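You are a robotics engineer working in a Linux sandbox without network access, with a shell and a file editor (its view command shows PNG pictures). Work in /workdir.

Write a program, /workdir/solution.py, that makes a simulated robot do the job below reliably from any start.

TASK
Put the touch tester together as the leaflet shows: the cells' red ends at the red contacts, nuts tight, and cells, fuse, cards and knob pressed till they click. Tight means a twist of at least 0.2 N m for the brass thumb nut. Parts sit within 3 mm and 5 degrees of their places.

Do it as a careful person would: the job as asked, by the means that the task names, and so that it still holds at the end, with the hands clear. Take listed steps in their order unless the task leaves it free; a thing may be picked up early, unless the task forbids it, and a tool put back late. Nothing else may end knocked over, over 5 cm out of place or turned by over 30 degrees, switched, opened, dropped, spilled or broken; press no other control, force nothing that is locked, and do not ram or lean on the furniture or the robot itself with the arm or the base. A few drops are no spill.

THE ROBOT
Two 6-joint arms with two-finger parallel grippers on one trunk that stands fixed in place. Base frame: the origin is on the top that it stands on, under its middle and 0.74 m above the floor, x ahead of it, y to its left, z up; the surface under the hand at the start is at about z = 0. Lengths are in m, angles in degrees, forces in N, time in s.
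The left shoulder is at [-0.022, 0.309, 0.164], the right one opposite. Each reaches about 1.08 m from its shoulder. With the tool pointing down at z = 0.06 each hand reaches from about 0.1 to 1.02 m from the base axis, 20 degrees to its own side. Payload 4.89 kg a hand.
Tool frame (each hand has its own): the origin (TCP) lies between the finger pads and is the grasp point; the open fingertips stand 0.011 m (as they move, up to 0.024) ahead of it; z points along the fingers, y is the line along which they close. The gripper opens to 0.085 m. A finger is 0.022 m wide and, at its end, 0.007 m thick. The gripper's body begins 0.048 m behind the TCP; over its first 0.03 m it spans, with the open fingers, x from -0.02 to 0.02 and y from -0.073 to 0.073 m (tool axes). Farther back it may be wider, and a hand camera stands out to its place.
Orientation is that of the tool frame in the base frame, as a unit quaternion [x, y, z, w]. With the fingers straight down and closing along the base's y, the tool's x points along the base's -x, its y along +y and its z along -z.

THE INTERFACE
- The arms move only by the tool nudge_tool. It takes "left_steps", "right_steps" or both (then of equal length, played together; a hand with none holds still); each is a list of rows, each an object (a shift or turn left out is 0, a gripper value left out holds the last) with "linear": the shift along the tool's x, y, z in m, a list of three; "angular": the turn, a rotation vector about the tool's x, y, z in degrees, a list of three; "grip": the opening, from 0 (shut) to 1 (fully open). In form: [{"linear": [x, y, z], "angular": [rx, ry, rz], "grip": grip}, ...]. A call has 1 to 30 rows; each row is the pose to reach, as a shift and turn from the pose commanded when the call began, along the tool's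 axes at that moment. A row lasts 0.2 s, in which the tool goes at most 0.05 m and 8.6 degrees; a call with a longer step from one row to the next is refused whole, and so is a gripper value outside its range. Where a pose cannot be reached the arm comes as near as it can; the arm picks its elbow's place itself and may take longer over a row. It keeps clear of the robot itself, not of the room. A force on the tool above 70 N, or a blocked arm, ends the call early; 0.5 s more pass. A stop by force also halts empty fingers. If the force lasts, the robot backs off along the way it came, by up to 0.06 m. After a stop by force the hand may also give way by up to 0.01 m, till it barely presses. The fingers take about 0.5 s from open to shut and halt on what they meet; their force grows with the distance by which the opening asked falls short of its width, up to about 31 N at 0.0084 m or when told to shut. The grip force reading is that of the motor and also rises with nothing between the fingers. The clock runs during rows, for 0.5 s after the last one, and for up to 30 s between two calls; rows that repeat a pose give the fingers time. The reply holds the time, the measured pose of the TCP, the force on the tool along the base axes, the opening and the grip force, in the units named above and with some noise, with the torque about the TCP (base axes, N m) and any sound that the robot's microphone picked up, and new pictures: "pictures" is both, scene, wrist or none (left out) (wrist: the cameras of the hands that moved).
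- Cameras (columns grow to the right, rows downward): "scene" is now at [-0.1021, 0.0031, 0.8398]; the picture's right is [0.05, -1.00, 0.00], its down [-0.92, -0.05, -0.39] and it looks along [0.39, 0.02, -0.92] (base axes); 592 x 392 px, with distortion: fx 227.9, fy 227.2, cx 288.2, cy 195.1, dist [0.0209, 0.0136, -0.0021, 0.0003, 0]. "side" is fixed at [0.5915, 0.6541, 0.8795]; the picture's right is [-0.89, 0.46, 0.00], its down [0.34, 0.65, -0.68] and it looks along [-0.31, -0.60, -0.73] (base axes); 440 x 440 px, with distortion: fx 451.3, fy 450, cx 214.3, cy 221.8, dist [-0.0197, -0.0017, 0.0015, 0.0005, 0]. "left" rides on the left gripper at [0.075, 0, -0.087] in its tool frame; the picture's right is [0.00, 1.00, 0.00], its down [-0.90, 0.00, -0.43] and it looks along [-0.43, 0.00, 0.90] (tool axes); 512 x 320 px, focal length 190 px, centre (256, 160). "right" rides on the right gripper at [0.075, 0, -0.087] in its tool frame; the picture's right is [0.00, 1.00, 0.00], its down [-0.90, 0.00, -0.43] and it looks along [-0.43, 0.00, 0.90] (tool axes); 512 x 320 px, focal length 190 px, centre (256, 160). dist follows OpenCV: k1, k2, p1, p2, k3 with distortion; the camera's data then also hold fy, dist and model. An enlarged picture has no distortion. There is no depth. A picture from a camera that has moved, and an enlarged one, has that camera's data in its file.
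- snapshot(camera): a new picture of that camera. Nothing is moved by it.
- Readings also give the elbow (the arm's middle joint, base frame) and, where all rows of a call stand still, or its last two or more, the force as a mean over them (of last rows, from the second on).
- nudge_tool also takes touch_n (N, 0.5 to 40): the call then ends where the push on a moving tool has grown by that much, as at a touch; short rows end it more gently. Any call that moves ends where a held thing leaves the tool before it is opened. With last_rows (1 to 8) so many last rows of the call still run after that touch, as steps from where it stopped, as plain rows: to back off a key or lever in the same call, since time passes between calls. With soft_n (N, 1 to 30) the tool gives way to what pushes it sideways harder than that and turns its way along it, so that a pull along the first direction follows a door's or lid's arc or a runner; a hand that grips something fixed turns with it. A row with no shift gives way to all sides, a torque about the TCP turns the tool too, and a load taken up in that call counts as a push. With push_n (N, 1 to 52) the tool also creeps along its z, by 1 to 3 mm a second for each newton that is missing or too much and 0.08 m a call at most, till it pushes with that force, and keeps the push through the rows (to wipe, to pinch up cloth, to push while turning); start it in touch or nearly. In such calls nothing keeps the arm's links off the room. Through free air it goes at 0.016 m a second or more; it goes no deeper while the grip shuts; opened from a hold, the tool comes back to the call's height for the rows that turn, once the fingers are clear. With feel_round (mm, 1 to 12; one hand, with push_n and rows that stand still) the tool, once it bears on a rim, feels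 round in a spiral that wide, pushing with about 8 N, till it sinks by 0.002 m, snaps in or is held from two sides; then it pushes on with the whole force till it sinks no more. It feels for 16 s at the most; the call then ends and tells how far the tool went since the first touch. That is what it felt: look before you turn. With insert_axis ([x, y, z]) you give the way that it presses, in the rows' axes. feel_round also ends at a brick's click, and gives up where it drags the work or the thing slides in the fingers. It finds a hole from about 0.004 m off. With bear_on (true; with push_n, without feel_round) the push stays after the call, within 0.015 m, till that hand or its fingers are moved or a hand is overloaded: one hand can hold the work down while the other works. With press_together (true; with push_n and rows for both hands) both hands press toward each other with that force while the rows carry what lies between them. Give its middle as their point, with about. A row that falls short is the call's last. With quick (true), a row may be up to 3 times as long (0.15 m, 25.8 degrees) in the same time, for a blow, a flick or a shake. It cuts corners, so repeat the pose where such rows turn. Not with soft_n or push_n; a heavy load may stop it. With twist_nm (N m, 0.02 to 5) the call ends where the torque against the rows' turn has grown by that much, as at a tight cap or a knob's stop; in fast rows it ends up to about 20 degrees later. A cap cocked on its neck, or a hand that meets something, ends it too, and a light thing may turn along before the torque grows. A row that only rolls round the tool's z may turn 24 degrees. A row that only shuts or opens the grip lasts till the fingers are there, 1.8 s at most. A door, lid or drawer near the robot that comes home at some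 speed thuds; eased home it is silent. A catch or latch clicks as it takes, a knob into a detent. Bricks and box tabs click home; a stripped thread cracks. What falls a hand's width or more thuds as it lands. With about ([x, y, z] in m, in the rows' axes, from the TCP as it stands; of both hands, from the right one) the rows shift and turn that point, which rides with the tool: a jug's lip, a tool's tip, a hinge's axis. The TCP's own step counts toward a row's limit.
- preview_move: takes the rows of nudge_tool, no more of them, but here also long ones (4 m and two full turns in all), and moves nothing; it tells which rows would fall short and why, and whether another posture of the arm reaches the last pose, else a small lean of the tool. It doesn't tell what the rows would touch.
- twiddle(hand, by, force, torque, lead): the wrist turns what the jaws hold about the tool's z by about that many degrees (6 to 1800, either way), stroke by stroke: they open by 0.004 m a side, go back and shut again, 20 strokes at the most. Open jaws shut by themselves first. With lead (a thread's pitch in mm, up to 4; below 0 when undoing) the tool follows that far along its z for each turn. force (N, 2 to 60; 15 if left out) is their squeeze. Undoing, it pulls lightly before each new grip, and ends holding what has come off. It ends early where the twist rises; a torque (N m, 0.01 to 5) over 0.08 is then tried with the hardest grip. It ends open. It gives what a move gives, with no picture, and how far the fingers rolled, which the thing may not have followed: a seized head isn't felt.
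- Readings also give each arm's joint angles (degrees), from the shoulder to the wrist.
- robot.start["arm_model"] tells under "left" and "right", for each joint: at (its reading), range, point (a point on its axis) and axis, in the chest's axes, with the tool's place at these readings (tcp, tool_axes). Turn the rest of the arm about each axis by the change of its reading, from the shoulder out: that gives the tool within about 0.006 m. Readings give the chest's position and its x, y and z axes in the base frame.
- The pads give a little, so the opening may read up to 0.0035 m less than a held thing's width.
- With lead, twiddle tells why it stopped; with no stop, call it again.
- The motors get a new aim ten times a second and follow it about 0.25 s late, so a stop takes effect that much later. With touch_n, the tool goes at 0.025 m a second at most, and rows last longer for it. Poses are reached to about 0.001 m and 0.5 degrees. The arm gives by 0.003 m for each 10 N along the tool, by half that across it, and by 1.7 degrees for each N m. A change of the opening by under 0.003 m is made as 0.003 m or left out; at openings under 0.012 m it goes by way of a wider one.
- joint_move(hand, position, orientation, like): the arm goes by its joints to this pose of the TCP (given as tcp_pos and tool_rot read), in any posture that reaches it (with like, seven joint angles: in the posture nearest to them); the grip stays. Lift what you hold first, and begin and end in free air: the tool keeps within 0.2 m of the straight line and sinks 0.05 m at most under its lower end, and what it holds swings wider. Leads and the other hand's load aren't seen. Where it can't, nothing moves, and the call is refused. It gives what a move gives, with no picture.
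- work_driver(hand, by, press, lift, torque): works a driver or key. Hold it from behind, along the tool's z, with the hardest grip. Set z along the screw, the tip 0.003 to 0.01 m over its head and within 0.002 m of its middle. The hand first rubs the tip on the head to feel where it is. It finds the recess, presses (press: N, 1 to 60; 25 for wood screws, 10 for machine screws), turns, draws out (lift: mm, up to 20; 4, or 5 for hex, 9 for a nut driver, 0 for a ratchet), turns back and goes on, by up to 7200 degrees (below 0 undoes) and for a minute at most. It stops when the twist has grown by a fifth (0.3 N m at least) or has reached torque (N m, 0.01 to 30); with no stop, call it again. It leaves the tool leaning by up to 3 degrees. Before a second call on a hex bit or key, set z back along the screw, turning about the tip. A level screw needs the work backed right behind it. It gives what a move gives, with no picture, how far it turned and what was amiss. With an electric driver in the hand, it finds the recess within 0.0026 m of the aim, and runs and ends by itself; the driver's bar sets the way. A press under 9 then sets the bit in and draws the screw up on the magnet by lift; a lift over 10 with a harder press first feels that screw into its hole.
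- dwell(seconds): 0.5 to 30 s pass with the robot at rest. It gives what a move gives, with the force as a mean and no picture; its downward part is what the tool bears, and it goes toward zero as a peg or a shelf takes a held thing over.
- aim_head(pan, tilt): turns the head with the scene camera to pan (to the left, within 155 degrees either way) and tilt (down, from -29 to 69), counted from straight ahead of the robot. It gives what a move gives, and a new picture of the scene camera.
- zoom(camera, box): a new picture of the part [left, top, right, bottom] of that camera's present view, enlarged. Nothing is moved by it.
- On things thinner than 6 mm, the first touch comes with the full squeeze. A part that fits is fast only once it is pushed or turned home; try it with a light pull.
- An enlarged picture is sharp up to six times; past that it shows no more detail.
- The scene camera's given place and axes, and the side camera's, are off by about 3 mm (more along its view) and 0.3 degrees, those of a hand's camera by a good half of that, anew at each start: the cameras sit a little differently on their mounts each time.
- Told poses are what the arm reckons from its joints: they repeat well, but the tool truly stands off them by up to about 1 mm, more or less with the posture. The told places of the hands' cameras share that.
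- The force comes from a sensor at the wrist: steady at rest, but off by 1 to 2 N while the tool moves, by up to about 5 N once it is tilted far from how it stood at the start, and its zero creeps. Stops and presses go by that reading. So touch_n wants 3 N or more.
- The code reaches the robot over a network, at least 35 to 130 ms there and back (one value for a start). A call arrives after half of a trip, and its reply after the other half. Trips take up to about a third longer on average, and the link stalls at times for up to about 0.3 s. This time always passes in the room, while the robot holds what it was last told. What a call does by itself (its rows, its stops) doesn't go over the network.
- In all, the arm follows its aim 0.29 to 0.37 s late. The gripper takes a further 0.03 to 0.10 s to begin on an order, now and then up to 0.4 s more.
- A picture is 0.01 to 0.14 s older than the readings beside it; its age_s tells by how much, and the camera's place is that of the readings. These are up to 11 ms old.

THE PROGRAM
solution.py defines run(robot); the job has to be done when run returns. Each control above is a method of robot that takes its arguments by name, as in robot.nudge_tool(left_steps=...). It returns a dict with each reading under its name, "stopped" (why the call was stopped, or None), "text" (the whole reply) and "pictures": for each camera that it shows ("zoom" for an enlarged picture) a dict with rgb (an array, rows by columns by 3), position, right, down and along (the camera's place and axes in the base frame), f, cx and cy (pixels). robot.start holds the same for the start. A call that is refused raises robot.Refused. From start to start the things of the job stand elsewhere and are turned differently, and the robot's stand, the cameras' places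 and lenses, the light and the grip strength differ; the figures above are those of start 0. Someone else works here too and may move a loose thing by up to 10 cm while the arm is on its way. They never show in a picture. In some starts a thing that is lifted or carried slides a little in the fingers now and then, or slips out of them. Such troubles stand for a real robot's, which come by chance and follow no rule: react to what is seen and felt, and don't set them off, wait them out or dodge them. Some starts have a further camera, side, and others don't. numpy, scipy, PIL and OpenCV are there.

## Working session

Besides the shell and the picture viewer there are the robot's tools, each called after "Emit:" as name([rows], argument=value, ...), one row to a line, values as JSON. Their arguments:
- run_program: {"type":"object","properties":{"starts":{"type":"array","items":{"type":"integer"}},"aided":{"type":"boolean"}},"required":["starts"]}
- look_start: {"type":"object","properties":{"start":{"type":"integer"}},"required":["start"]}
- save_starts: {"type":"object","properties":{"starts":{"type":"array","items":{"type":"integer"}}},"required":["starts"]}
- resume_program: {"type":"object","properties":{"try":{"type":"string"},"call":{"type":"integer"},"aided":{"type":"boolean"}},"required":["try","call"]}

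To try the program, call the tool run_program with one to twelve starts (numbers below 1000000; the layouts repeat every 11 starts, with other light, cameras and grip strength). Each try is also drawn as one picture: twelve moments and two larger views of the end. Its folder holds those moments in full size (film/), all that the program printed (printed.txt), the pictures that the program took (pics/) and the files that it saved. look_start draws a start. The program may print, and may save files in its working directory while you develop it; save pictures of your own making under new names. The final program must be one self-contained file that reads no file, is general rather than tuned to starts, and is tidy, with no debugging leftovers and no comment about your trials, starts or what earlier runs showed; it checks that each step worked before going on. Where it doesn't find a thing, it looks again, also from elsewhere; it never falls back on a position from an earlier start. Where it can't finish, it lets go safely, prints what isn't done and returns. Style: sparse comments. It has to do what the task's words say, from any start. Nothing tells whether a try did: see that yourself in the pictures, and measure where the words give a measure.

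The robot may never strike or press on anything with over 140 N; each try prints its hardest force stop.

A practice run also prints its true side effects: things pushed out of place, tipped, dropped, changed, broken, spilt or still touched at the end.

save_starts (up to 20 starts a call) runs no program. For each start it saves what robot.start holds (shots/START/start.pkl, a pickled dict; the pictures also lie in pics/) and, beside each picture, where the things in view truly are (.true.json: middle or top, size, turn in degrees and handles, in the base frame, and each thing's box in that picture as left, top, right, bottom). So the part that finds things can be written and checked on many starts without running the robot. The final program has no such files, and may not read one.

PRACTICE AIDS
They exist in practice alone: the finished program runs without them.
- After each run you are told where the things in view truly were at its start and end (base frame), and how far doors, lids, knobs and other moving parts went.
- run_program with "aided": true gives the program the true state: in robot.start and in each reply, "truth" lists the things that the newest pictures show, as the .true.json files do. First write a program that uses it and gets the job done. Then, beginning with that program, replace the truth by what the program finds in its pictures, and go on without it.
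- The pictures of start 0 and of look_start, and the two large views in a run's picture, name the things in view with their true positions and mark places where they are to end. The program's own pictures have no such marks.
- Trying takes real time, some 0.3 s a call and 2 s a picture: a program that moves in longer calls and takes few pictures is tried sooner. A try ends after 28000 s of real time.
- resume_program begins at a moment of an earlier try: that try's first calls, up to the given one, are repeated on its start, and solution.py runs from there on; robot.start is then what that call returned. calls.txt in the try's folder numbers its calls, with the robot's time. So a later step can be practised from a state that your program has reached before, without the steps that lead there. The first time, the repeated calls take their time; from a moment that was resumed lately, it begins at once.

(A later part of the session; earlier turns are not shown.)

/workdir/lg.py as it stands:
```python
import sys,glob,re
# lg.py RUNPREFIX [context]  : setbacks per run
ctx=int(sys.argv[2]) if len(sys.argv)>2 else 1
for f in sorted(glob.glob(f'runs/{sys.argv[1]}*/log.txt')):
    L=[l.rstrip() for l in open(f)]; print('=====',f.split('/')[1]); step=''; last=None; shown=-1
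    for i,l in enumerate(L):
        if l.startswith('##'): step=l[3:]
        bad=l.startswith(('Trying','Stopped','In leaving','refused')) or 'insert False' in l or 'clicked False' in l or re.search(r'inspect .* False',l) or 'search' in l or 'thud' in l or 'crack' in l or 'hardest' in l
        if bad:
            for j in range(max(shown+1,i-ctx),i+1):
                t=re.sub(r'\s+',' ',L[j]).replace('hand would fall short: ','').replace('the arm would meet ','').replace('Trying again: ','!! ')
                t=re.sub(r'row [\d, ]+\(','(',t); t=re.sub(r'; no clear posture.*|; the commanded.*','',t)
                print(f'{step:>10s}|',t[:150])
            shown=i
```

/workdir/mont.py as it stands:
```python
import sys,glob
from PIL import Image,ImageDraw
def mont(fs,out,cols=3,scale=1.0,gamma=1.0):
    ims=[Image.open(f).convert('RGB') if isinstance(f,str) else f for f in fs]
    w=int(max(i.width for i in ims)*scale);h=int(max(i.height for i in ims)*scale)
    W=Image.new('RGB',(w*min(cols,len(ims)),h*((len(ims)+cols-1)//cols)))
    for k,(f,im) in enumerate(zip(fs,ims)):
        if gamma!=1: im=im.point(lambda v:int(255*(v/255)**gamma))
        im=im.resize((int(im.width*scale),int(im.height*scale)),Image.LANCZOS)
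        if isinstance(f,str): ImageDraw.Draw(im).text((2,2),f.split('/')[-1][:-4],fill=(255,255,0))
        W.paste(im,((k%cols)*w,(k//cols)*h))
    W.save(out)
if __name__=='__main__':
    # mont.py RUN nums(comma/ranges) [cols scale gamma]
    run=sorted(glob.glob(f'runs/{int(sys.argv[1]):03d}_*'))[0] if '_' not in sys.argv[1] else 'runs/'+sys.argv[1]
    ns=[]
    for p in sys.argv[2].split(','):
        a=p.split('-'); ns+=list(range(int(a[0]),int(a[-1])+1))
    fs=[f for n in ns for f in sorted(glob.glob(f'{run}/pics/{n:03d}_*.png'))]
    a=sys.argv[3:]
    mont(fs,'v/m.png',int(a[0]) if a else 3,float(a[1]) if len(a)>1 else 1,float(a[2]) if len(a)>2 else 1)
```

```bash
cd /workdir; sed -n '/\[576\] search/,/\[645\]/p' runs/034_start59/log.txt | cut -c1-200 | head -40; python lg.py 034_start61 2 | head -40; python lg.py 034_start63 2 | head -30;  python lg.py 034_start64 3 | head -60
```

```text
 [576] search nut [454.  35.   5.] up [ 0.   -0.2   0.98] true [([454.0, 35.0, 7.0], -51.0, 180), ([319.0, 423.0, 7.0], -95.0, 0)]
 [582] inspect nut left True [453.9  35.7  -2.8] [ 0.4  0.2 -6.2] err [-0.1  0.7 -2.8]
 [594] took right w25.4/24.8 lean 0 c1
 [600] unit moved [ 0.8 -0.4  0. ] [-0. -0.  0.]
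 [600] pin at [-0.4  0.8  0. ] [ 0. -0. -0.]
 [604] gauge 0.65 slide [0.3 0.  0.3] [0.2 0.2 0.5] err [-0.7 -0.4 -2.7]
 [608] insert True touch [-0.4 -0.4 -3.1] F [-0.7 -0.5  3. ] end [-0.4 -0.4 -3.1] F [-0.7 -0.5  3. ] 
 [617] unit moved [0.2 0.5 0.8] [-0.   0.   0.1]
 [617] observe [-0.5  0.7 -4.1] [-0.1  0.3 -0.3]
  [621] twiddle | fingers rolled: 900.0 / strokes: 6
 [626] observe [-0.1  1.  -4.1] [-0.   0.4 -2.2]
  [630] twiddle | fingers rolled: 900.0 / strokes: 6
 [635] observe [-0.2  0.4 -4. ] [-0.1  0.1 -3.5]
  [639] twiddle | fingers rolled: 900.0 / strokes: 6
 [644] observe [-0.7  1.1 -4.3] [-0.4  0.4 -5.1]
  [648] twiddle | fingers rolled: 900.0 / strokes: 6
 [653] observe [-1.1  0.8 -4.2] [-0.1  0.3  4.7]
  [657] twiddle | fingers rolled: 900.0 / strokes: 6
 [662] observe [-1.5  0.4 -4.5] [-0.3  0.7  2.9]
  [666] twiddle | fingers rolled: 900.0 / strokes: 6
 [671] observe [-0.9  0.4 -3.9] [0.2 0.3 2.1]
  [675] twiddle | fingers rolled: 900.0 / strokes: 6
 [680] observe [-1.3  0.4 -4.3] [-0.   0.4  1.5]
  [684] twiddle | fingers rolled: 900.0 / strokes: 6
 [689] observe [-0.6  0.8 -4. ] [0.1 0.3 2.5]
  [693] twiddle | fingers rolled: 900.0 / strokes: 6
 [698] observe [-0.5  1.  -3.7] [0.1 0.2 2.6]
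  [702] twiddle | fingers rolled: 900.0 / strokes: 6
 [707] observe [-0.5  1.  -4. ] [0.1 0.2 1.9]
  [711] twiddle | fingers rolled: 900.0 / strokes: 6
 [716] observe [-1.4  0.8 -4.3] [-0.2  0.4  2.2]
  [720] twiddle | fingers rolled: 900.0 / strokes: 6
 [725] observe [-1.5  0.4 -4.3] [-0.1  0.5  2.5]
  [729] twiddle | fingers rolled: 900.0 / strokes: 6
 [734] observe [-0.7  0.7 -4.1] [0.1 0.2 2.3]
  [738] twiddle | fingers rolled: 900.0 / strokes: 6
Trying again: the nut has not come tight on the cover.
   (touch ['[-0.1  0.1 -0.6] F [1.  1.1 0.1]', '[ 0.6  0.3 -0.5] F [ 0.  -0.2 -0.5]'] w [0.0, 37.7] )
 [749] observe [-0.9  0.7 -4.3] [-0.3  0.3  2.8]
  [753] twiddle | fingers rolled: 900.0 / strokes: 6
===== 034_start61
    3 fuse|  [251] passed w5.3
    3 fuse|  [253] nudge_tool | stopped in (left hand): the held thing left the tool
    3 fuse| !! the left arm was stopped on its way: stopped in (left hand): the held thing left the tool
    3 fuse|  (touch ['', '[ 0.3 -0.4 -1.1] F [0.2 0.7 0. ]'] w [0.0, 28.0] )
    3 fuse|  [270] search fuse [284. -16. 10.] up [-0.99 -0. -0.15] true [([283.0, -17.0, 11.0], -8.0, 90)]
    3 fuse|  [277] inspect fuse right True [287.5 -7.3 11.2] [ 89.6 53.8 -89.6] err [-0.2 0.9 0.1]
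    3 fuse| !! the fuse did not come between the pads.
    3 fuse|  [299] inspect fuse right True [307.2 23.1 10.2] [ 94.4 47.2 -93.8] err [ 0.5 1. -0.8]
    3 fuse|  [310] nudge_tool | stopped in (left hand): the held thing left the tool
    3 fuse| !! the fuse slipped out of the fingers.
    3 fuse|  (touch ['[-0.3 0. 0. ] F [ 0.5 -1.1 0.1]', '[ 0.3 -0.4 -1.1] F [0.2 0.7 0. ]'] w [0.0, 28.0] )
    3 fuse|  [324] search fuse [300. 21. 12.] up [-1. -0.02 0.01] true [([301.0, 21.0, 11.0], -10.0, 90)]
    3 fuse|  [330] inspect fuse left True [304.1 29.9 11.2] [ 89.9 55.1 -88.7] err [-1.5 0.1 0. ]
    3 fuse| !! the fuse did not come between the pads.
    3 fuse|  (touch ['[ 0.4 0.1 -0.3] F [-0.5 -0.6 0.6]', '[ 0.3 -0.4 -1.1] F [0.2 0.7 0. ]'] w [36.0, 28.0] )
    3 fuse|  [348] inspect fuse left True [315.5 38.7 7.8] [ 69.5 44.3 -100.5] err [-1.6 0.4 0.2]
    3 fuse| !! the fuse did not come between the pads.
    3 fuse|  (touch ['[ 1. -0.2 1.6] F [-0.4 0.3 0.7]', '[ 0.3 -0.4 -1.1] F [0.2 0.7 0. ]'] w [38.7, 28.0] )
    3 fuse|  [372] search fuse [308. 31. 10.] up [-0.92 -0.03 0.38] true [([311.0, 38.0, 11.0], -12.0, 90)]
    3 fuse|  [378] inspect fuse left True [312.4 47.7 11.5] [ 82.4 61.4 -80.5] err [-1.5 0.1 0.3]
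    3 fuse| !! the fuse cannot be gripped where it lies.
    3 fuse|  (touch ['[ 1. -0.2 1.6] F [-0.4 0.3 0.7]', '[ 0.3 -0.4 -1.1] F [0.2 0.7 0. ]'] w [38.7, 28.0] )
    3 fuse|  [386] inspect fuse left True [312.4 47.7 11.3] [ 82.5 60.8 -80.3] err [-1.4 0.2 0.1]
    3 fuse| !! the fuse cannot be gripped where it lies.
    3 fuse|  (touch ['[ 1. -0.2 1.6] F [-0.4 0.3 0.7]', '[ 0.3 -0.4 -1.1] F [0.2 0.7 0. ]'] w [38.7, 28.0] )
    3 fuse|  [394] inspect fuse left True [312.6 48.6 11.4] [ 81.2 60.8 -81.5] err [-1.3 1.1 0.4]
    3 fuse| !! the fuse cannot be gripped where it lies.
    3 fuse|  (touch ['[ 1. -0.2 1.6] F [-0.4 0.3 0.7]', '[ 0.3 -0.4 -1.1] F [0.2 0.7 0. ]'] w [38.7, 28.0] )
    3 fuse|  [402] inspect fuse left True [312.7 48.7 11.3] [ 81.5 61.1 -81. ] err [-1.1 1.1 0.3]
    3 fuse| !! the fuse cannot be gripped where it lies.
    3 fuse|  (touch ['[ 1. -0.2 1.6] F [-0.4 0.3 0.7]', '[ 0.3 -0.4 -1.1] F [0.2 0.7 0. ]'] w [38.7, 28.0] )
    3 fuse|  [410] inspect fuse left True [312.6 48.5 11.5] [ 81.4 61.2 -81.3] err [-1.2 1. 0.5]
    3 fuse| !! the fuse cannot be gripped where it lies.
    3 fuse|  (touch ['[ 1. -0.2 1.6] F [-0.4 0.3 0.7]', '[ 0.3 -0.4 -1.1] F [0.2 0.7 0. ]'] w [38.7, 28.0] )
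    3 fuse|  [418] inspect fuse left True [312.5 48.5 11.5] [ 81.4 61.2 -81.3] err [-1.3 1. 0.4]
    3 fuse| !! the fuse cannot be gripped where it lies.
    3 fuse|  (touch ['[ 1. -0.2 1.6] F [-0.4 0.3 0.7]', '[ 0.3 -0.4 -1.1] F [0.2 0.7 0. ]'] w [38.7, 28.0] )
    3 fuse|  [426] inspect fuse left True [312.6 48.6 11.2] [ 81.5 61.2 -81.1] err [-1.2 1.1 0.2]
    3 fuse| !! the fuse cannot be gripped where it lies.
===== 034_start63
    2 cell|  [185] inspect cell right True [ 401.3 -416.6 9. ] [ -0. -0. -133.9] err [0.5 0.7 0. ]
    2 cell|  [195] took right w18/18.0 lean 0 c3
    2 cell|  [197] nudge_tool | heard: thud / stopped in (right hand): the held thing left the tool
    2 cell| !! the right arm was stopped on its way: stopped in (right hand): the held thing left the tool
    2 cell|  (touch ['', '[0.1 0.1 0.4] F [ 0.1 -0.7 0. ]'] w [85.2, 0.0] )
    2 cell|  [211] search cell [ 366. -263. 9.] up [0. 0. 1.] true [([366.0, -264.0, 9.0], -86.0, 36), ([169.0, -3.0, 21.0], -10.0, 3)]
    2 cell|  [226] took right w18/17.6 lean 0 c9
    2 cell|  [228] nudge_tool | stopped in (right hand): the held thing left the tool
    2 cell| !! the right arm was stopped on its way: stopped in (right hand): the held thing left the tool
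    2 cell|  (touch ['', '[ 0. 0.3 -0.4] F [-0.3 -0.4 -0.2]'] w [85.2, 0.0] )
    2 cell|  [242] search cell [234. -39. 17.] up [0.01 0. 1. ] true [([233.0, -39.0, 17.0], -9.0, 9), ([169.0, -3.0, 21.0], -10.0, 3)]
    2 cell|  [248] inspect cell right True [233.6 -39.2 16.4] [-0.1 -0.8 -8.9] err [ 0.2 -0.2 -0.6]
    2 cell| !! the cell cannot be gripped where it lies.
    2 cell|  (touch ['', '[ 0. 0.3 -0.4] F [-0.3 -0.4 -0.2]'] w [85.2, 0.0] )
    2 cell|  [256] inspect cell right True [233.4 -39.3 16.6] [-0. -0.3 -8.8] err [ 0. -0.2 -0.4]
    2 cell| !! the cell cannot be gripped where it lies.
    2 cell|  (touch ['', '[ 0. 0.3 -0.4] F [-0.3 -0.4 -0.2]'] w [85.2, 0.0] )
    2 cell|  [264] inspect cell right True [233.7 -39.1 16.2] [-0. -0.5 -8.9] err [ 0.3 -0.1 -0.8]
    2 cell| !! the cell cannot be gripped where it lies.
    2 cell|  (touch ['', '[ 0. 0.3 -0.4] F [-0.3 -0.4 -0.2]'] w [85.2, 0.0] )
    2 cell|  [272] inspect cell right True [233.8 -39.3 16.2] [-0. -0.5 -8.9] err [ 0.4 -0.2 -0.8]
    2 cell| !! the cell cannot be gripped where it lies.
    2 cell|  (touch ['', '[ 0. 0.3 -0.4] F [-0.3 -0.4 -0.2]'] w [85.2, 0.0] )
    2 cell|  [280] inspect cell right True [233.6 -39.3 15.6] [-0. -0.2 -8.8] err [ 0.2 -0.2 -1.4]
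    2 cell| !! the cell cannot be gripped where it lies.
    2 cell|  (touch ['', '[ 0. 0.3 -0.4] F [-0.3 -0.4 -0.2]'] w [85.2, 0.0] )
    2 cell|  [288] inspect cell right True [233.6 -39.4 15.9] [ 0. 0.1 -8.8] err [ 0.2 -0.3 -1.1]
    2 cell| !! the cell cannot be gripped where it lies.
    2 cell|  (touch ['', '[ 0. 0.3 -0.4] F [-0.3 -0.4 -0.2]'] w [85.2, 0.0] )
===== 034_start64
    1 cell| ## 1 cell
    1 cell|  [142] inspect cell right True [ 125.4 -243.2 12.3] [ -0.1 -0.6 -18.4] err [-1. -0.1 -0.7]
    1 cell|  [152] took right w18/18.1 lean 18 c107
    1 cell|  [154] nudge_tool | heard: thud / stopped in (right hand): the held thing left the tool
    1 cell| !! the right arm was stopped on its way: stopped in (right hand): the held thing left the tool
    1 cell|  (touch ['[0.3 0.1 5.7] F [ 0.1 -0.2 -0.4]', '[0.3 0.1 2.5] F [-0.7 -1.1 2.2]'] w [52.1, 0.0] )
    1 cell|  [168] search cell [320. -64. 27.] up [ 0.02 -0. 1. ] true [([320.0, -64.0, 27.0], -164.0, 72), ([470.0, -149.0, 9.0], 165.0, 9)]
    2 cell|  [239] inspect cell right True [ 469.7 -149.3 9. ] [ 0. -0. 165.2] err [ 0.1 -0.4 0. ]
    2 cell|  [248] took right w18/18.1 lean 0 c8
    2 cell|  [250] nudge_tool | stopped in (right hand): the held thing left the tool
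    2 cell| !! the right arm was stopped on its way: stopped in (right hand): the held thing left the tool
    2 cell|  (touch ['[0.3 0.1 5.7] F [ 0.1 -0.2 -0.4]', '[0.3 0.2 0.2] F [ 0.1 -0.3 -0.3]'] w [52.1, 0.0] )
    2 cell|  [264] search cell [422. -49. 9.] up [-0. 0. 1.] true [([300.0, 95.0, 21.0], 80.0, 72), ([421.0, -49.0, 9.0], -180.0, 162)]
   4 cover|  [437] gauge 0.89 slide [0.2 0. 9.3] [ 0.2 -0.1 0. ] err [-0.3 0.1 0.4]
   4 cover|  [441] insert True touch [0. 1.5 8.2] F [-2.2 3.7 -1.6] end [0. 1.5 8.2] F [-2.2 3.7 -1.6]
   4 cover|  [447] observe [-0.6 0.9 8.3] [-0.1 4.3 0.5]
   4 cover| !! the cover does not seem to sit in its seat.
7 red card|  [677] unit moved [-0.3 0.8 2.6] [0.1 0. 0. ]
7 red card|  [681] gauge 0.70 slide [-0.8 0. 2.9] [ 0.7 3.9 -0.1] err [ 0. 0.3 -2.8]
7 red card|  [685] insert True touch [-0.3 -0.2 4.8] F [-1.1 0.3 1.2] end [-0.3 -0.2 4.8] F [-1.1 0.3 1.2]
7 red card| !! the red card has not clicked home.
7 red card|  (touch ['[0.1 0.5 5.7] F [-2.2 0.9 5. ]', '[0. 1.5 8.2] F [-2.2 3.7 -1.6]'] w [0.0, 25.6] )
7 red card| !! the red card has not clicked home.
7 red card|  (touch ['[ 0.7 -1.1 5.8] F [-1.2 0.4 4.5]', '[0. 1.5 8.2] F [-2.2 3.7 -1.6]'] w [0.0, 25.6] )
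7 red card| !! the red card has not clicked home.
7 red card|  (touch ['[ 0.9 -0.3 5.8] F [-0.7 0. 3.2]', '[0. 1.5 8.2] F [-2.2 3.7 -1.6]'] w [0.0, 25.6] )
7 red card| !! the red card has not clicked home.
7 red card|  (touch ['[ 0.6 -0. 5.9] F [-2.2 0.3 4.5]', '[0. 1.5 8.2] F [-2.2 3.7 -1.6]'] w [0.0, 25.6] )
7 red card| !! the red card has not clicked home.
7 red card|  (touch ['[-0.6 -0.4 5.9] F [ 0.6 -0.3 4.3]', '[0. 1.5 8.2] F [-2.2 3.7 -1.6]'] w [0.0, 25.6] )
7 red card| !! the red card has not clicked home.
7 red card|  (touch ['[ 0.8 -0.1 5.7] F [ 0. -0.3 3.8]', '[0. 1.5 8.2] F [-2.2 3.7 -1.6]'] w [0.0, 25.6] )
7 red card| !! the red card has not clicked home.
7 red card|  (touch ['[0.2 0.7 6.1] F [-3. 0.8 4.1]', '[0. 1.5 8.2] F [-2.2 3.7 -1.6]'] w [0.0, 25.6] )
7 red card| !! the red card has not clicked home.
7 red card|  (touch ['[ 0.3 -1.1 5.7] F [-0.6 0.6 1.5]', '[0. 1.5 8.2] F [-2.2 3.7 -1.6]'] w [0.0, 25.6] )
7 red card| !! the red card has not clicked home.
7 red card|  (touch ['[ 0.1 -0.3 5.5] F [-2.4 0.7 4. ]', '[0. 1.5 8.2] F [-2.2 3.7 -1.6]'] w [0.0, 25.6] )
7 red card| !! the red card has not clicked home.
7 red card|  (touch ['[ 1. -0.3 5.7] F [0.6 2.2 4.2]', '[0. 1.5 8.2] F [-2.2 3.7 -1.6]'] w [0.0, 25.6] )
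7 red card|  [908] nudge_tool | stops so far: 1, the hardest at 70 N / stopped in (left hand): the force on the tool passed its limit at 70 N (the readings are fr
7 red card|  [909] nudge_tool | stops so far: 1, the hardest at 70 N
7 red card|  [910] nudge_tool | stops so far: 1, the hardest at 70 N
7 red card|  [911] nudge_tool | stops so far: 1, the hardest at 70 N
7 red card|  [912] nudge_tool | stops so far: 1, the hardest at 70 N
7 red card|  [913] nudge_tool | stops so far: 1, the hardest at 70 N
7 red card|  [914] nudge_tool | stops so far: 1, the hardest at 70 N
7 red card|  [915] nudge_tool | stops so far: 1, the hardest at 70 N
7 red card|  [916] nudge_tool | stops so far: 1, the hardest at 70 N
7 red card|  [917] nudge_tool | stops so far: 1, the hardest at 70 N
7 red card|  [918] nudge_tool | stops so far: 1, the hardest at 70 N
7 red card|  [919] nudge_tool | stops so far: 1, the hardest at 70 N
7 red card| !! the red card has not clicked home.
7 red card|  [920] dwell | stops so far: 1, the hardest at 70 N
7 red card|  [921] dwell | stops so far: 1, the hardest at 70 N
7 red card|  (touch ['[-0.4 0.7 5.6] F [-0.6 -0.1 4. ]', '[0. 1.5 8.2] F [-2.2 3.7 -1.6]'] w [0.0, 25.6] )
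7 red card|  [922] nudge_tool | stops so far: 1, the hardest at 70 N
7 red card|  [924] nudge_tool | stops so far: 1, the hardest at 70 N
7 red card|  [926] nudge_tool | stops so far: 1, the hardest at 70 N
```

```bash
cd /workdir && cat pic.py ev.py exp/q4.py; sed -n '/## 3 fuse/,/\[378\]/p' runs/034_start61/log.txt | cut -c1-200; ls runs/034_start61/pics | sed -n '/^2[7-9]/p;/^3[0-7]/p' | tr '\n' ' '
```

```text
# pic.py RUN from to [cols scale gamma] : montage of the zoom pictures taken between two call numbers
import sys,glob
from mont import mont
run=glob.glob('/workdir/runs/'+sys.argv[1])[0]
calls=[l.split() for l in open(run+'/calls.txt')]
z=[int(c[0]) for c in calls if c[-1]=='zoom']
p=sorted(glob.glob(run+'/pics/*zoom.png'),key=lambda f:int(f.split('/')[-1].split('_')[0]))
fs=[(a,f) for a,f in zip(z,p) if int(sys.argv[2])<=a<=int(sys.argv[3])]
print([a for a,_ in fs]); a=sys.argv[4:]
mont([f for _,f in fs],'/workdir/v/m.png',int(a[0]) if a else 3,float(a[1]) if len(a)>1 else 0.8,float(a[2]) if len(a)>2 else 0.8)
# ev.py RUN from to [cols scale] : overlays of the recorded fits between two calls -> v/m.png
exec(open('/workdir/exp/off.py').read())
run=sys.argv[1]; ims=[]; best={}
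for e in events(run):
    if int(sys.argv[2])<=e['n']<=int(sys.argv[3]):
        r=e['r'] if e['f']!='locate' else (e['r'][0][::-1] if e['r'] else (None,0))
        key=(e['n'],e['by'],e['f'],str(e['a'][1]))
        if key not in best or r[1]>best[key][1][1]: best[key]=(e,r)
for key,(e,(T,s)) in best.items():
    a=args(run,e); shape=a[1].shape if isinstance(a[1],Kind) else a[1]
    print(*key,round(s,2),T is not None and ps(T))
    for v in a[0][:3]:
        im=overlay(v,[(shape,T)] if T is not None else []); im=cv2.resize(im,(512,320),interpolation=cv2.INTER_AREA) if im.shape[1]>512 else im
        cv2.putText(im,f"{e['n']} {e['by']} {s:.2f}",(3,14),0,0.5,(255,255,0)); ims.append(im)
show(ims,int(sys.argv[4]) if len(sys.argv)>4 else 3,float(sys.argv[5]) if len(sys.argv)>5 else 1)
# q4.py state kind attitude where n : share of random resting poses that have no plan
exec(open('/workdir/exp/off.py').read())
state,name,att,where,n=sys.argv[1:6]; room,arms=stateworld(state)
for a in arms: a.T=a.aim=a.home.copy()
ch=[t for t in room.things if t.kind.name=='chassis'][0]; kind=KINDS[name]; seat=[s for k,s in STEPS if k==name][0]
for t in [t for t in room.things if t.kind is kind and t.seat is None][:1]: room.remove(t)
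rng=np.random.default_rng(1); res=[]; t0=time.time(); bad=[]
while len(res)<int(n) and time.time()-t0<170:
    T=flat((0,0,0),rng.uniform(0,360))@kind.grounded(eval(att)); T=shifted(T,-apply(T,kind.shape.middle)*(1,1,0))
    if where=='mat': p=np.array([rng.uniform(0,0.47),rng.uniform(-0.6,0.6),0])
    else: p=apply(ch.T,np.array([rng.uniform(-100,100),rng.uniform(-85,85),39.1 if where=='cover' else 8])*MM)
    T=shifted(T,p); pts=apply(T,np.vstack([kind.shape.points,kind.probes[kind.colours&MAT==0]]))
    if room.distance(np.vstack([pts+EZ*z*MM for z in (0.3,4,6.5,8.5,12,20)]),(Room.TABLE,Room.RESTS) if where!='mat' else (Room.TABLE,)).min()<0: continue
    if where=='mat' and min(math.dist(p[:2],f[:2]) for f in room.feet)<0.075+kind.reach: continue
    t=Thing(kind,T); room.add(t); P=Planner(arms,t,ch.T@seat,collections.Counter()).plans(); room.remove(t)
    res.append('none' if not P else ('stage' if P[0].put else 'dump') if P[0].staging else 'pass' if P[0].meeting else 'direct')
    if not P: bad.append(((apply(inv(ch.T),t.middle) if where!='mat' else t.middle)[:2]*1000).round().astype(int).tolist())
print(name,att,where,dict(collections.Counter(res)),'%.1fs'%((time.time()-t0)/int(n)),bad[:14])
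## 3 fuse
 [224] inspect fuse right True [ 387.2 -235.3    2.3] [ 79.3  62.2 -79.3] err [-0.2  0.1 -0.7]
 [233] took right w19/18.7 lean 0 c2
 [239] gauge 0.80 slide [-0.2 -0.1 -0.6] [-0.1 -2.6  0.2] err [-0.6  0.6 -0.5]
 [251] passed w5.3
  [253] nudge_tool | stopped in row 22 (left hand): the held thing left the tool; the commanded pose is now the measured one
Trying again: the left arm was stopped on its way: stopped in row 22 (left hand): the held thing left the tool; the commanded pose is now the measured one.
   (touch ['', '[ 0.3 -0.4 -1.1] F [0.2 0.7 0. ]'] w [0.0, 28.0] )
 [270] search fuse [284. -16.  10.] up [-0.99 -0.   -0.15] true [([283.0, -17.0, 11.0], -8.0, 90)]
 [277] inspect fuse right True [287.5  -7.3  11.2] [ 89.6  53.8 -89.6] err [-0.2  0.9  0.1]
Trying again: the fuse did not come between the pads.
   (touch ['[ 0.3 -0.  -0.2] F [-0.7 -0.5  0.3]', '[ 0.3 -0.4 -1.1] F [0.2 0.7 0. ]'] w [34.0, 28.0] )
 [299] inspect fuse right True [307.2  23.1  10.2] [ 94.4  47.2 -93.8] err [ 0.5  1.  -0.8]
  [310] nudge_tool | stopped in row 6 (left hand): the held thing left the tool; the commanded pose is now the measured one
Trying again: the fuse slipped out of the fingers.
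   (touch ['[-0.3  0.   0. ] F [ 0.5 -1.1  0.1]', '[ 0.3 -0.4 -1.1] F [0.2 0.7 0. ]'] w [0.0, 28.0] )
 [324] search fuse [300.  21.  12.] up [-1.   -0.02  0.01] true [([301.0, 21.0, 11.0], -10.0, 90)]
 [330] inspect fuse left True [304.1  29.9  11.2] [ 89.9  55.1 -88.7] err [-1.5  0.1  0. ]
Trying again: the fuse did not come between the pads.
   (touch ['[ 0.4  0.1 -0.3] F [-0.5 -0.6  0.6]', '[ 0.3 -0.4 -1.1] F [0.2 0.7 0. ]'] w [36.0, 28.0] )
 [348] inspect fuse left True [315.5  38.7   7.8] [  69.5   44.3 -100.5] err [-1.6  0.4  0.2]
Trying again: the fuse did not come between the pads.
   (touch ['[ 1.  -0.2  1.6] F [-0.4  0.3  0.7]', '[ 0.3 -0.4 -1.1] F [0.2 0.7 0. ]'] w [38.7, 28.0] )
 [372] search fuse [308.  31.  10.] up [-0.92 -0.03  0.38] true [([311.0, 38.0, 11.0], -12.0, 90)]
 [378] inspect fuse left True [312.4  47.7  11.5] [ 82.4  61.4 -80.5] err [-1.5  0.1  0.3]
272_zoom.json 272_zoom.png 274_zoom.json 274_zoom.png 276_zoom.json 276_zoom.png 295_zoom.json 295_zoom.png 296_zoom.json 296_zoom.png 297_zoom.json 297_zoom.png 298_zoom.json 298_zoom.png 301_zoom.json 301_zoom.png 302_zoom.json 302_zoom.png 303_zoom.json 303_zoom.png 304_zoom.json 304_zoom.png 309_zoom.json 309_zoom.png 312_zoom.json 312_zoom.png 319_zoom.json 319_zoom.png 333_zoom.json 333_zoom.png 336_zoom.json 336_zoom.png 343_zoom.json 343_zoom.png 353_zoom.json 353_zoom.png 354_zoom.json 354_zoom.png 355_zoom.json 355_zoom.png 356_zoom.json 356_zoom.png 359_zoom.json 359_zoom.png 360_zoom.json 360_zoom.png 361_zoom.json 361_zoom.png 362_zoom.json 362_zoom.png 366_zoom.json 366_zoom.png 369_zoom.json 369_zoom.png 373_zoom.json 373_zoom.png 
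```

```bash
cd /workdir && cat exp/off.py; python ev.py 034_start61 277 378 4 0.6 | tail -30
```

```text
import pickle,glob,sys,json,os,time
import numpy as np, cv2
src=''.join(open(f).read() for f in sorted(glob.glob('/workdir/src/[a-z]_*.py')))
exec(compile(src,'src','exec'))
def loadsurvey(d):
    log,truth=pickle.load(open(d+'/survey.pkl','rb'))
    views=[]
    for e in log:
        t=e['told']
        v=View(dict(rgb=e['rgb'],f=e['f'],cx=e['c'][0],cy=e['c'][1],position=t[:3,3],right=t[:3,0],down=t[:3,1],along=t[:3,2]))
        v.T=e['T']; v.tool=e['tool']; v.hand=e['hand']; v.poses=e['poses']; v.width=e['width']
        v.screens=[(gripper_shape(v.width),v.tool)]
        views.append(v)
    if len(views)>12:
        out=[]
        for k in range(0,len(views),4):
            a,b,c,d=views[k:k+4]
            rgb=np.vstack([np.hstack([a.rgb,b.rgb]),np.hstack([c.rgb,d.rgb])[80:]]); t=a.told
            v=View(dict(rgb=rgb,f=a.f,cx=a.centre[0],cy=a.centre[1],position=t[:3,3],right=t[:3,0],down=t[:3,1],along=t[:3,2]))
            for n in 'T tool hand poses width screens'.split(): setattr(v,n,getattr(a,n))
            out.append(v)
        views=out
    return views
def truth(s):
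    sys.path.insert(0,'/workdir')
    from truths import things
    out=[]
    for k in (s%11,s%11+11):
        if k<20:
            for t in things(k):
                if not any(t['name']==o['name'] and np.allclose(t['centre'],o['centre'],atol=0.01) for o in out): out.append(t)
    return out
RUNS=sorted(d for d in glob.glob('/workdir/runs/0[01]*_start*') if os.path.exists(d+'/survey.pkl') and '008' not in d)
def startof(d): return int(d.split('start')[-1])
CH={'left':Chain([0.06,0.42,0.164]),'right':Chain([0.06,-0.42,0.164])}
def prep(views):
    mats={h:mat_colour([v for v in views if v.hand==h] or views) for h in CH}
    for v in views:
        caps={h:CH[h].links(CH[h].solve(v.poses[h]))[0][0] for h in CH}
        v.bars=np.vstack([STAND]+[c[:7] if h==v.hand else c for h,c in caps.items()])
        paint(v,mats[v.hand])
    return views
TN={'cover':'tester cover','chassis':'touch tester chassis','board':'main board','cell':'cell','nut':'brass thumb nut','knob':'round knob','fuse':'fuse'}
def truthof(tr,name): return [t for t in tr if t['name']==TN.get(name,name.replace(' card',' model card'))]
PAL={GREY:(70,70,70),MAT:(0,110,110),RED:(255,0,0),ORANGE:(255,130,0),YELLOW:(255,255,0),GREEN:(0,255,0),BLUE:(0,0,255),PURPLE:(200,0,255),WHITE:(255,255,255)}
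def labimg(v):
    im=np.zeros_like(v.rgb)
    for k,c in PAL.items(): im[v.labels==k]=c
    return im
def undump(e):
    t=e['told']
    v=View(dict(rgb=e['rgb'],f=e['f'],cx=e['c'][0],cy=e['c'][1],position=t[:3,3],right=t[:3,0],down=t[:3,1],along=t[:3,2]))
    v.T=e['T']; v.tool=e['tool']; v.bars=e['bars']; v.labels=e['labels']
    v.screens=[(Shape(hiding=[c*1000 for c in cs]),T) for cs,T in e['screens']]
    return v
def overlay(v,items,gain=1.3):
    im=np.clip(v.rgb*gain,0,255).astype(np.uint8).copy()
    for shape,T in items:
        _,_,p,_=edge_samples(v,shape,T,3.0)
        for x,y in v.project(apply(T,p)): im[min(int(y),im.shape[0]-1),min(int(x),im.shape[1]-1)]=(255,0,255)
    return im
def show(ims,cols=3,scale=1.0,out='v/m.png'):
    from PIL import Image
    sys.path.insert(0,'/workdir')
    from mont import mont
    mont([Image.fromarray(i) for i in ims],out,cols,scale)
class FakeArm(Arm):
    def __init__(self,name,room):
        self.name,self.room,self.chain=name,room,CH[name]; self.load=None; self.width=85; room.feet.append(self.chain.base)
        self.T=pose(np.array([0.4,-0.52,0.35])*self.chain.flip,DOWN); self.aim=self.T.copy(); self.home=self.T.copy(); self.at_home=self.body()
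def fakeworld(d):
    D=pickle.load(open(d+'/look.pkl','rb')); room=Room()
    room.mat,room.wall,room.cartons,room.leaflet=D['room']; room.bare=room.measure(room.mat)
    room.things=[Thing(KINDS[n],T) for n,T0,T,_ in D['close']]
    arms=[FakeArm(n,room) for n in ('left','right')]; arms[0].other,arms[1].other=arms[::-1]
    return room,arms
LOOKS=sorted(glob.glob('/workdir/runs/01[12]_start*'),key=lambda d:startof(d)%11)
def stateworld(path):
    st=pickle.load(open('/workdir/runs/'+path,'rb')); room=Room()
    room.mat,room.wall,room.cartons,room.leaflet=st['room']; room.chart([])
    for n,T,seat in st['things']:
        t=Thing(KINDS[n],T); t.seat=seat; room.add(t)
    arms=[FakeArm(n,room) for n in ('left','right')]; arms[0].other,arms[1].other=arms[::-1]
    for a,d in zip(arms,st['arms']): vars(a).update(d); a.T=a.aim.copy()
    return room,arms
def why(arm,goal,n=8):
    for q in itertools.islice(arm.ways(arm.aim,goal),n):
        if not within_limits(q,1.5).all(): bad=~within_limits(q,1.5); print('limits',np.flatnonzero(bad)[[0,-1]],len(q),q[bad][0].round()); continue
        if np.abs(np.diff(q,axis=0)).max()>12: print('jump'); continue
        r,o=arm.room_gaps(q,arm.width,arm.load),arm.own_gaps(q,arm.width,arm.load)
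        print('room',(r[[0,r.argmin(),-1]]*1000).round(),r.argmin(),'own',(o[[0,o.argmin(),-1]]*1000).round(),o.argmin(),len(q))
def zooms(run):
    run='/workdir/runs/'+run
    calls=[l.split() for l in open(run+'/calls.txt')]
    z=[int(c[0]) for c in calls if c[-1]=='zoom']
    p=sorted(glob.glob(run+'/pics/*zoom.png'),key=lambda f:int(f.split('/')[-1].split('_')[0]))
    return dict(zip(z,p))
def shot(f):
    j=json.load(open(f[:-3]+'json')); j['rgb']=cv2.imread(f)[:,:,::-1].copy(); return j
class Replay:
    def __init__(s,run,calls): z=zooms(run); s.shots=[shot(z[c]) for c in calls]
    def zoom(s,**k): return {'pictures':{'zoom':s.shots.pop(0)}}
def replayed(arm,run,calls,width):
    arm.robot=Replay(run,calls); arm.width=width; arm.T=arm.aim=View(arm.robot.shots[0]).told@inv(arm.mount)
    return arm.picture(*[(0,0,1,1)]*len(calls))
def unpack(x,z):
    if isinstance(x,list): return [unpack(y,z) for y in x]
    if isinstance(x,dict):
        if 'view' in x:
            shots=[shot(z[c]) for c in x['view']]; t=[s['rgb'] for s in shots]
            v=View({**shots[0],'rgb':np.vstack([np.hstack(t[:2]),np.hstack(t[2:])]) if len(t)==4 else t[0]})
            v.T,v.tool,v.bars,v.width,v.arm=x['T'],x['tool'],x['bars'],x['width'],x['arm']; scr=[tuple(s) for s in unpack(x['screens'],z)]
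            v.screens=[s for s in scr if s[0] in (CARTONS,LEAFLET_SCREEN)]+scr[:1]; paint(v,x['mat']); v.screens=scr
            return v
        if 'shape' in x: t=x['shape']; return None if t is None else eval(t) if isinstance(t,str) else eval(t[0])(t[1])
        if 'kind' in x: return KINDS[x['kind']]
        if 'thing' in x: t=Thing(KINDS[x['thing']],x['T']); t.seat=x['seat']; return t
        return {k:unpack(y,z) for k,y in x.items()}
    return x
def events(run): return pickle.load(open('/workdir/runs/'+run+'/events.pkl','rb'))
def args(run,e): return unpack(e['a'],zooms(run))
def ps(T): return '%s %s' % ((T[:3, 3] * 1000).round(1), rotvec(T[:3, :3]).round(1))
277 sighting refine {'kind': 'fuse'} 0.75 [287.9  -6.7  11.5] [ 92.2  55.1 -88.1]
277 inspect locate {'kind': 'fuse'} 0.62 [287.5  -7.3  11.2] [ 89.6  53.8 -89.6]
283 sharpen refine {'kind': 'fuse'} 0.81 [287.1  -7.5  11.2] [ 89.7  53.6 -89.6]
299 sighting refine {'kind': 'fuse'} 0.03 [287.6  -7.9  11.7] [ 90.4  53.3 -90.4]
299 inspect locate {'kind': 'fuse'} 0.65 [307.2  23.1  10.2] [ 94.4  47.2 -93.8]
305 sharpen refine {'kind': 'fuse'} 0.72 [306.6  22.7  10.2] [ 94.1  47.6 -93.6]
324 search locate {'kind': 'fuse'} 0.64 [304.5  30.2  11.5] [ 88.8  54.1 -90.5]
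324 sighting refine {'kind': 'fuse'} 0.58 [244.5 -43.6  14.2] [  0.6   0.6 -99.1]
330 sighting refine {'kind': 'fuse'} 0.8 [304.1  29.9  11.2] [ 89.9  55.1 -88.7]
330 inspect locate {'kind': 'fuse'} 0.6 [304.1  29.9  11.2] [ 89.9  55.1 -88.8]
334 sharpen refine {'kind': 'fuse'} 0.77 [304.3  30.   11.2] [ 90.   54.8 -88.7]
348 sighting refine {'kind': 'fuse'} 0.22 [305.2  30.5   9.7] [ 92.3  56.2 -86.8]
348 inspect locate {'kind': 'fuse'} 0.54 [315.5  38.7   7.8] [  69.5   44.3 -100.5]
352 sharpen refine {'kind': 'fuse'} 0.76 [315.7  39.3   7.8] [  69.7   44.2 -100.7]
372 search locate {'kind': 'fuse'} 0.68 [305.2  22.1   6.4] [-44.5  56.5  63.2]
372 sighting refine {'kind': 'fuse'} 0.46 [245.  -43.7  10.2] [  -2.1   -2.  -100.5]
378 sighting refine {'kind': 'fuse'} 0.65 [305.1  21.8   5.5] [-47.3  62.7  62. ]
378 inspect locate {'kind': 'fuse'} 0.5 [312.4  47.7  11.5] [ 82.4  61.4 -80.5]
```

View /workdir/v/m.png

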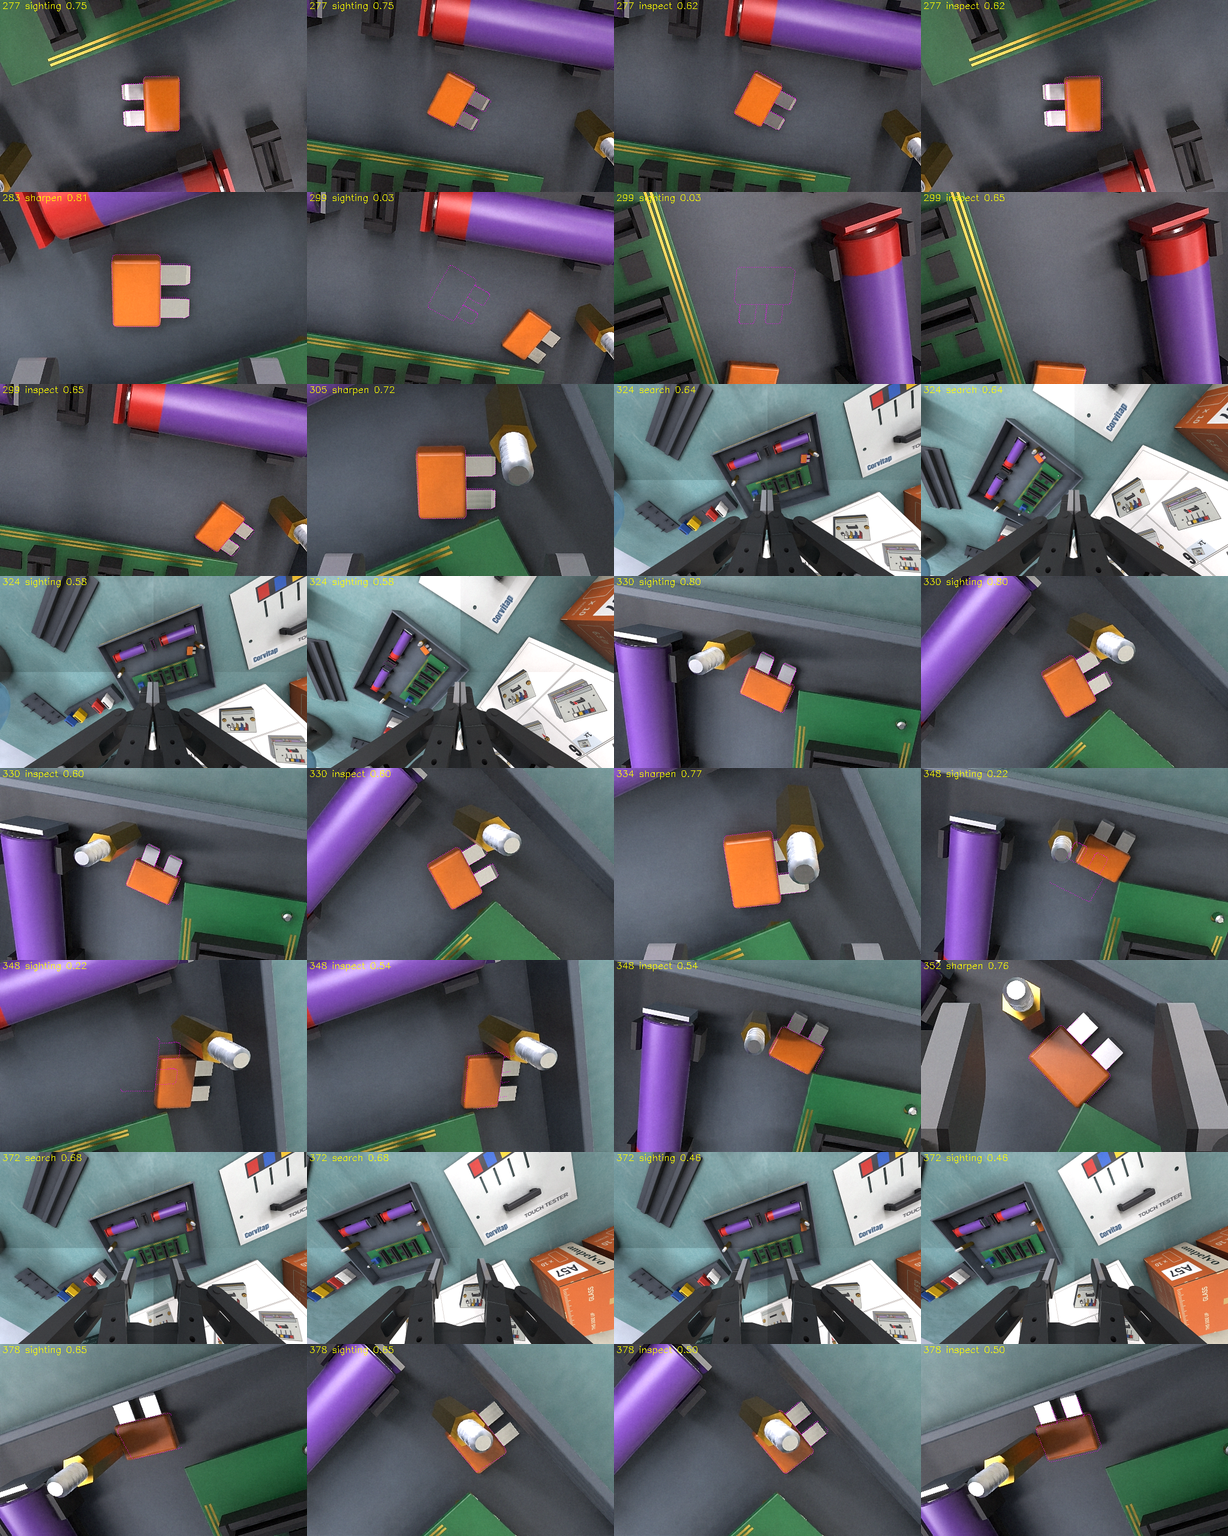

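```bash
cd /workdir && sed -n '/## 4 cover/,/has not clicked/p' runs/034_start64/log.txt | cut -c1-170 | grep -v twiddle; for s in 57 62; do sed -n '/## 4 cover/,/== s5/p' runs/034_start$s/log.txt | cut -c1-170; done; python ev.py 034_start64 660 700 4 0.6 | tail -30
```

```text
## 4 cover
 [377] inspect cover left True [ 2.477e+02  4.040e+02 -3.000e-01] [ -0.6   1.1 -96. ] err [ 0.9 -2.1 -0.3]
 [386] took left w64/64.0 lean 31 c19
 [393] gauge 0.75 slide [-0.4  0.   0.1] [-0.   4.8  0.1] err [ 0.4  0.  -0.3]
 [397] laid down at [ 359. -356.]
 [405] inspect cover right True [ 359.6 -330.9    0. ] [ 0.  -0.  -0.5] err [0.6 0.1 0. ]
 [417] took right w11.6/12.0 lean 0 c5
 [430] unit moved [-0.7 -1.5  0.7] [ 0. -0.  0.]
 [437] gauge 0.89 slide [0.2 0.  9.3] [ 0.2 -0.1  0. ] err [-0.3  0.1  0.4]
 [441] insert True touch [0.  1.5 8.2] F [-2.2  3.7 -1.6] end [0.  1.5 8.2] F [-2.2  3.7 -1.6] 
 [447] observe [-0.6  0.9  8.3] [-0.1  4.3  0.5]
Trying again: the cover does not seem to sit in its seat.
   (touch ['[ 138.2 -764.1    7.4] F [-2.4 -0.2  0.3]', '[0.  1.5 8.2] F [-2.2  3.7 -1.6]'] w [78.5, 25.6] )
 [458] inspect cover left True [259.8 154.7  44.2] [-3.3  3.6 81.2] err [0.9 0.8 0.2]
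 [470] took left w11.6/12.0 lean 5 c4
 [482] unit moved [ 0.9  0.3 -0.5] [-0.1 -0.1 -0. ]
 [489] gauge 0.88 slide [ 0.1 -0.1  1.1] [-0.1 -0.2 -0.1] err [-0.2  0.3 -0.1]
  [494] nudge_tool | the left tool went since the first touch: [-0.002, 0.0, -0.0148] / stopped in row 4 (left hand): it sank and bears again, or is held from two sides; 
 [494] insert True touch [ 0.3 -0.4 15.4] F [-0.9 -0.5 -2.5] end [-1.7 -0.6  0.2] F [-1.5  0.2  4.3] 
 [500] observe [-0.3 -0.   0.2] [-0.2  0.  -0. ]
== s5 500
## 5 nut
 [508] inspect nut left True [466.3 462.3   0. ] [ 0.   0.  -1.1] err [1.3 0.3 0. ]
 [517] took left w25.4/25.6 lean 0 c4
 [523] unit moved [-0.4  1.   0.5] [-0.   0.  -0.1]
 [523] pin at [0.3 0.4 0.1] [-0.  0. -0.]
 [527] gauge 0.80 slide [-0.3 -0.  -0.6] [ 0.3  0.5 -0.1] err [-0.6 -0.1 -0.3]
 [531] insert True touch [-0.3 -0.2  5.8] F [-0.9 -1.   0.5] end [-0.3 -0.2  5.8] F [-0.9 -1.   0.5] 
 [540] unit moved [-0.2 -1.  -1.1] [-0.1 -0.   0.1]
 [540] observe [0.3 1.  5.9] [-0.2 -0.4 -0.2]
 [549] observe [0.3 1.2 3.4] [-0.2 -0.3 -3.8]
 [558] observe [0.3 1.2 0.8] [-0.1 -0.4 -5. ]
 [567] observe [ 0.3  0.6 -0.4] [-0.4 -0.3 -3.8]
 [576] observe [ 0.3  0.7 -0.4] [ 0.  -0.3 -2.9]
== s6 576
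## 6 nut
 [583] inspect nut left True [217.4 598.4   0. ] [-0.   0.  -3.6] err [ 0.4 -1.6  0. ]
 [592] took left w25.4/25.6 lean 10 c11
 [598] unit moved [-0.2  1.1  0.9] [0. 0. 0.]
 [598] pin at [0.3 0.5 0. ] [-0.  0.  0.]
 [602] gauge 0.71 slide [-0.6 -0.  -0.5] [-0.1  1.   1. ] err [-0.2  0.5  0. ]
 [606] insert True touch [-0.2  0.2  6.2] F [-1.4 -0.5  0.7] end [-0.2  0.2  6.2] F [-1.4 -0.5  0.7] 
 [615] observe [-0.5  0.1  4.9] [-0.4  0.2 -0.3]
 [624] unit moved [-0.2 -1.  -2.1] [-0.   0.  -0.1]
 [624] observe [-0.1  1.1  4.1] [-0.6  0.2 -4.4]
 [633] observe [-0.1  1.1  1.6] [-0.6 -0.  -5.1]
 [642] observe [-0.4  1.2  1. ] [-1.1  0.4  8.9]
 [651] observe [-0.5  1.4  1.3] [-0.5  0.5  9.4]
== s7 651
## 7 red card
 [660] inspect red card right True [308.2 -37.9   5.5] [ -0.   -0.  -84.1] err [0.2 0.1 0.5]
 [671] took left w8.1/8.0 lean 0 c8
 [677] unit moved [-0.3  0.8  2.6] [0.1 0.  0. ]
 [681] gauge 0.70 slide [-0.8  0.   2.9] [ 0.7  3.9 -0.1] err [ 0.   0.3 -2.8]
 [685] insert True touch [-0.3 -0.2  4.8] F [-1.1  0.3  1.2] end [-0.3 -0.2  4.8] F [-1.1  0.3  1.2] 
Trying again: the red card has not clicked home.
## 4 cover
 [297] inspect cover left True [309.3 309.    0. ] [-0.  -0.  -7.4] err [ 0.3 -1.   0. ]
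 [309] took left w11.6/11.5 lean 0 c8
 [322] unit moved [ 1.5 -1.2 -0.3] [-0.  -0.1  0.3]
 [329] gauge 0.83 slide [-0.4 -0.  -0.2] [-0.3 -1.2 -0.1] err [-0.2 -0.6  0.8]
 [333] insert True touch [ 0.5 -0.9  8.3] F [ 0.8 -0.1 -1.8] end [ 0.5 -0.9  8.3] F [ 0.8 -0.1 -1.8] 
 [339] observe [-0.1 -0.6  8.9] [-0.3  4.3  0.3]
Trying again: the cover does not seem to sit in its seat.
   (touch ['[ 0.5 -0.9  8.3] F [ 0.8 -0.1 -1.8]', '[-0.2 -0.5 -0.1] F [-0.2  0.2  3.1]'] w [26.0, 0.0] )
 [349] inspect cover left True [306.4  57.1  45.2] [  2.9   3.5 -81.4] err [-0.4 -0.9  1.2]
 [365] took right w11.6/11.5 lean 4 c3
 [377] unit moved [-1.8  1.4 -0.3] [ 0.   0.1 -0.2]
 [384] gauge 0.86 slide [ 0.9 -0.   0.2] [-0.1  0.1  0.2] err [-0.2 -0.2  0.1]
 [388] insert True touch [ 0.6 -0.3 -0.1] F [ 2.3  0.  -2.7] end [ 0.6 -0.3 -0.1] F [ 2.3  0.  -2.7] 
 [394] observe [0.  0.2 0.3] [-0.1  0.2 -0.4]
== s5 394
## 4 cover
 [353] inspect cover left True [297.2 408.1   0. ] [ 0.  -0.  77.4] err [0.2 1.1 0. ]
 [365] took left w11.6/12.2 lean 10 c13
 [378] unit moved [-0.7 -1.2 -0.7] [-0.   0.1  0. ]
 [385] gauge 0.86 slide [1.3 0.  1.9] [ 0.1 -0.3  0. ] err [-0.7  0.2 -0.2]
 [389] insert True touch [ 0.3 -1.2  8.7] F [ 1.6 -4.9 -3.9] end [ 0.3 -1.2  8.7] F [ 1.6 -4.9 -3.9] 
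 [395] observe [-0.6 -0.9  8.6] [-0.3  4.4  0.4]
Trying again: the cover does not seem to sit in its seat.
   (touch ['[ 0.3 -1.2  8.7] F [ 1.6 -4.9 -3.9]', '[ 0.4 -0.1  0.3] F [ 1.2 -0.3  0.2]'] w [25.3, 28.2] )
 [403] inspect cover left True [216.5 142.5  44. ] [  3.2   3.7 -83.4] err [-1.3  0.4 -0. ]
 [419] took right w11.6/11.5 lean 4 c3
 [431] unit moved [ 0.7  1.7 -0.4] [-0.1 -0.1 -0.2]
 [438] gauge 0.88 slide [ 0.8 -0.   0.2] [-0.1 -0.  -0. ] err [-0.1 -0.1 -0.3]
 [442] insert True touch [-0.3  0.3  1.4] F [ 0.  -0.7 -2.8] end [-0.3  0.3  1.4] F [ 0.  -0.7 -2.8] 
 [448] observe [-0.3  0.1  1.3] [0.2 0.1 0.1]
== s5 448
660 sighting refine {'kind': 'red card'} 0.86 [308.4 -38.8   5.5] [ -1.7  -2.  -84.1]
660 inspect locate {'kind': 'red card'} 0.73 [308.3 -38.8   5.5] [ -1.7  -2.  -84.1]
666 sharpen refine {'kind': 'red card'} 0.73 [307.7 -37.1   5.5] [ -0.1  -0.  -84. ]
677 register fit {'shape': 'COVER'} 0.97 [256.8 156.   36.1] [-0.   0.  80.8]
681 gauge refine {'kind': 'red card'} 0.83 [220.3 111.2  52.8] [ 2.6  3.3 81. ]
691 register fit {'shape': 'COVER'} 0.93 [257.1 156.3  36.1] [-0.   0.  80.8]
```

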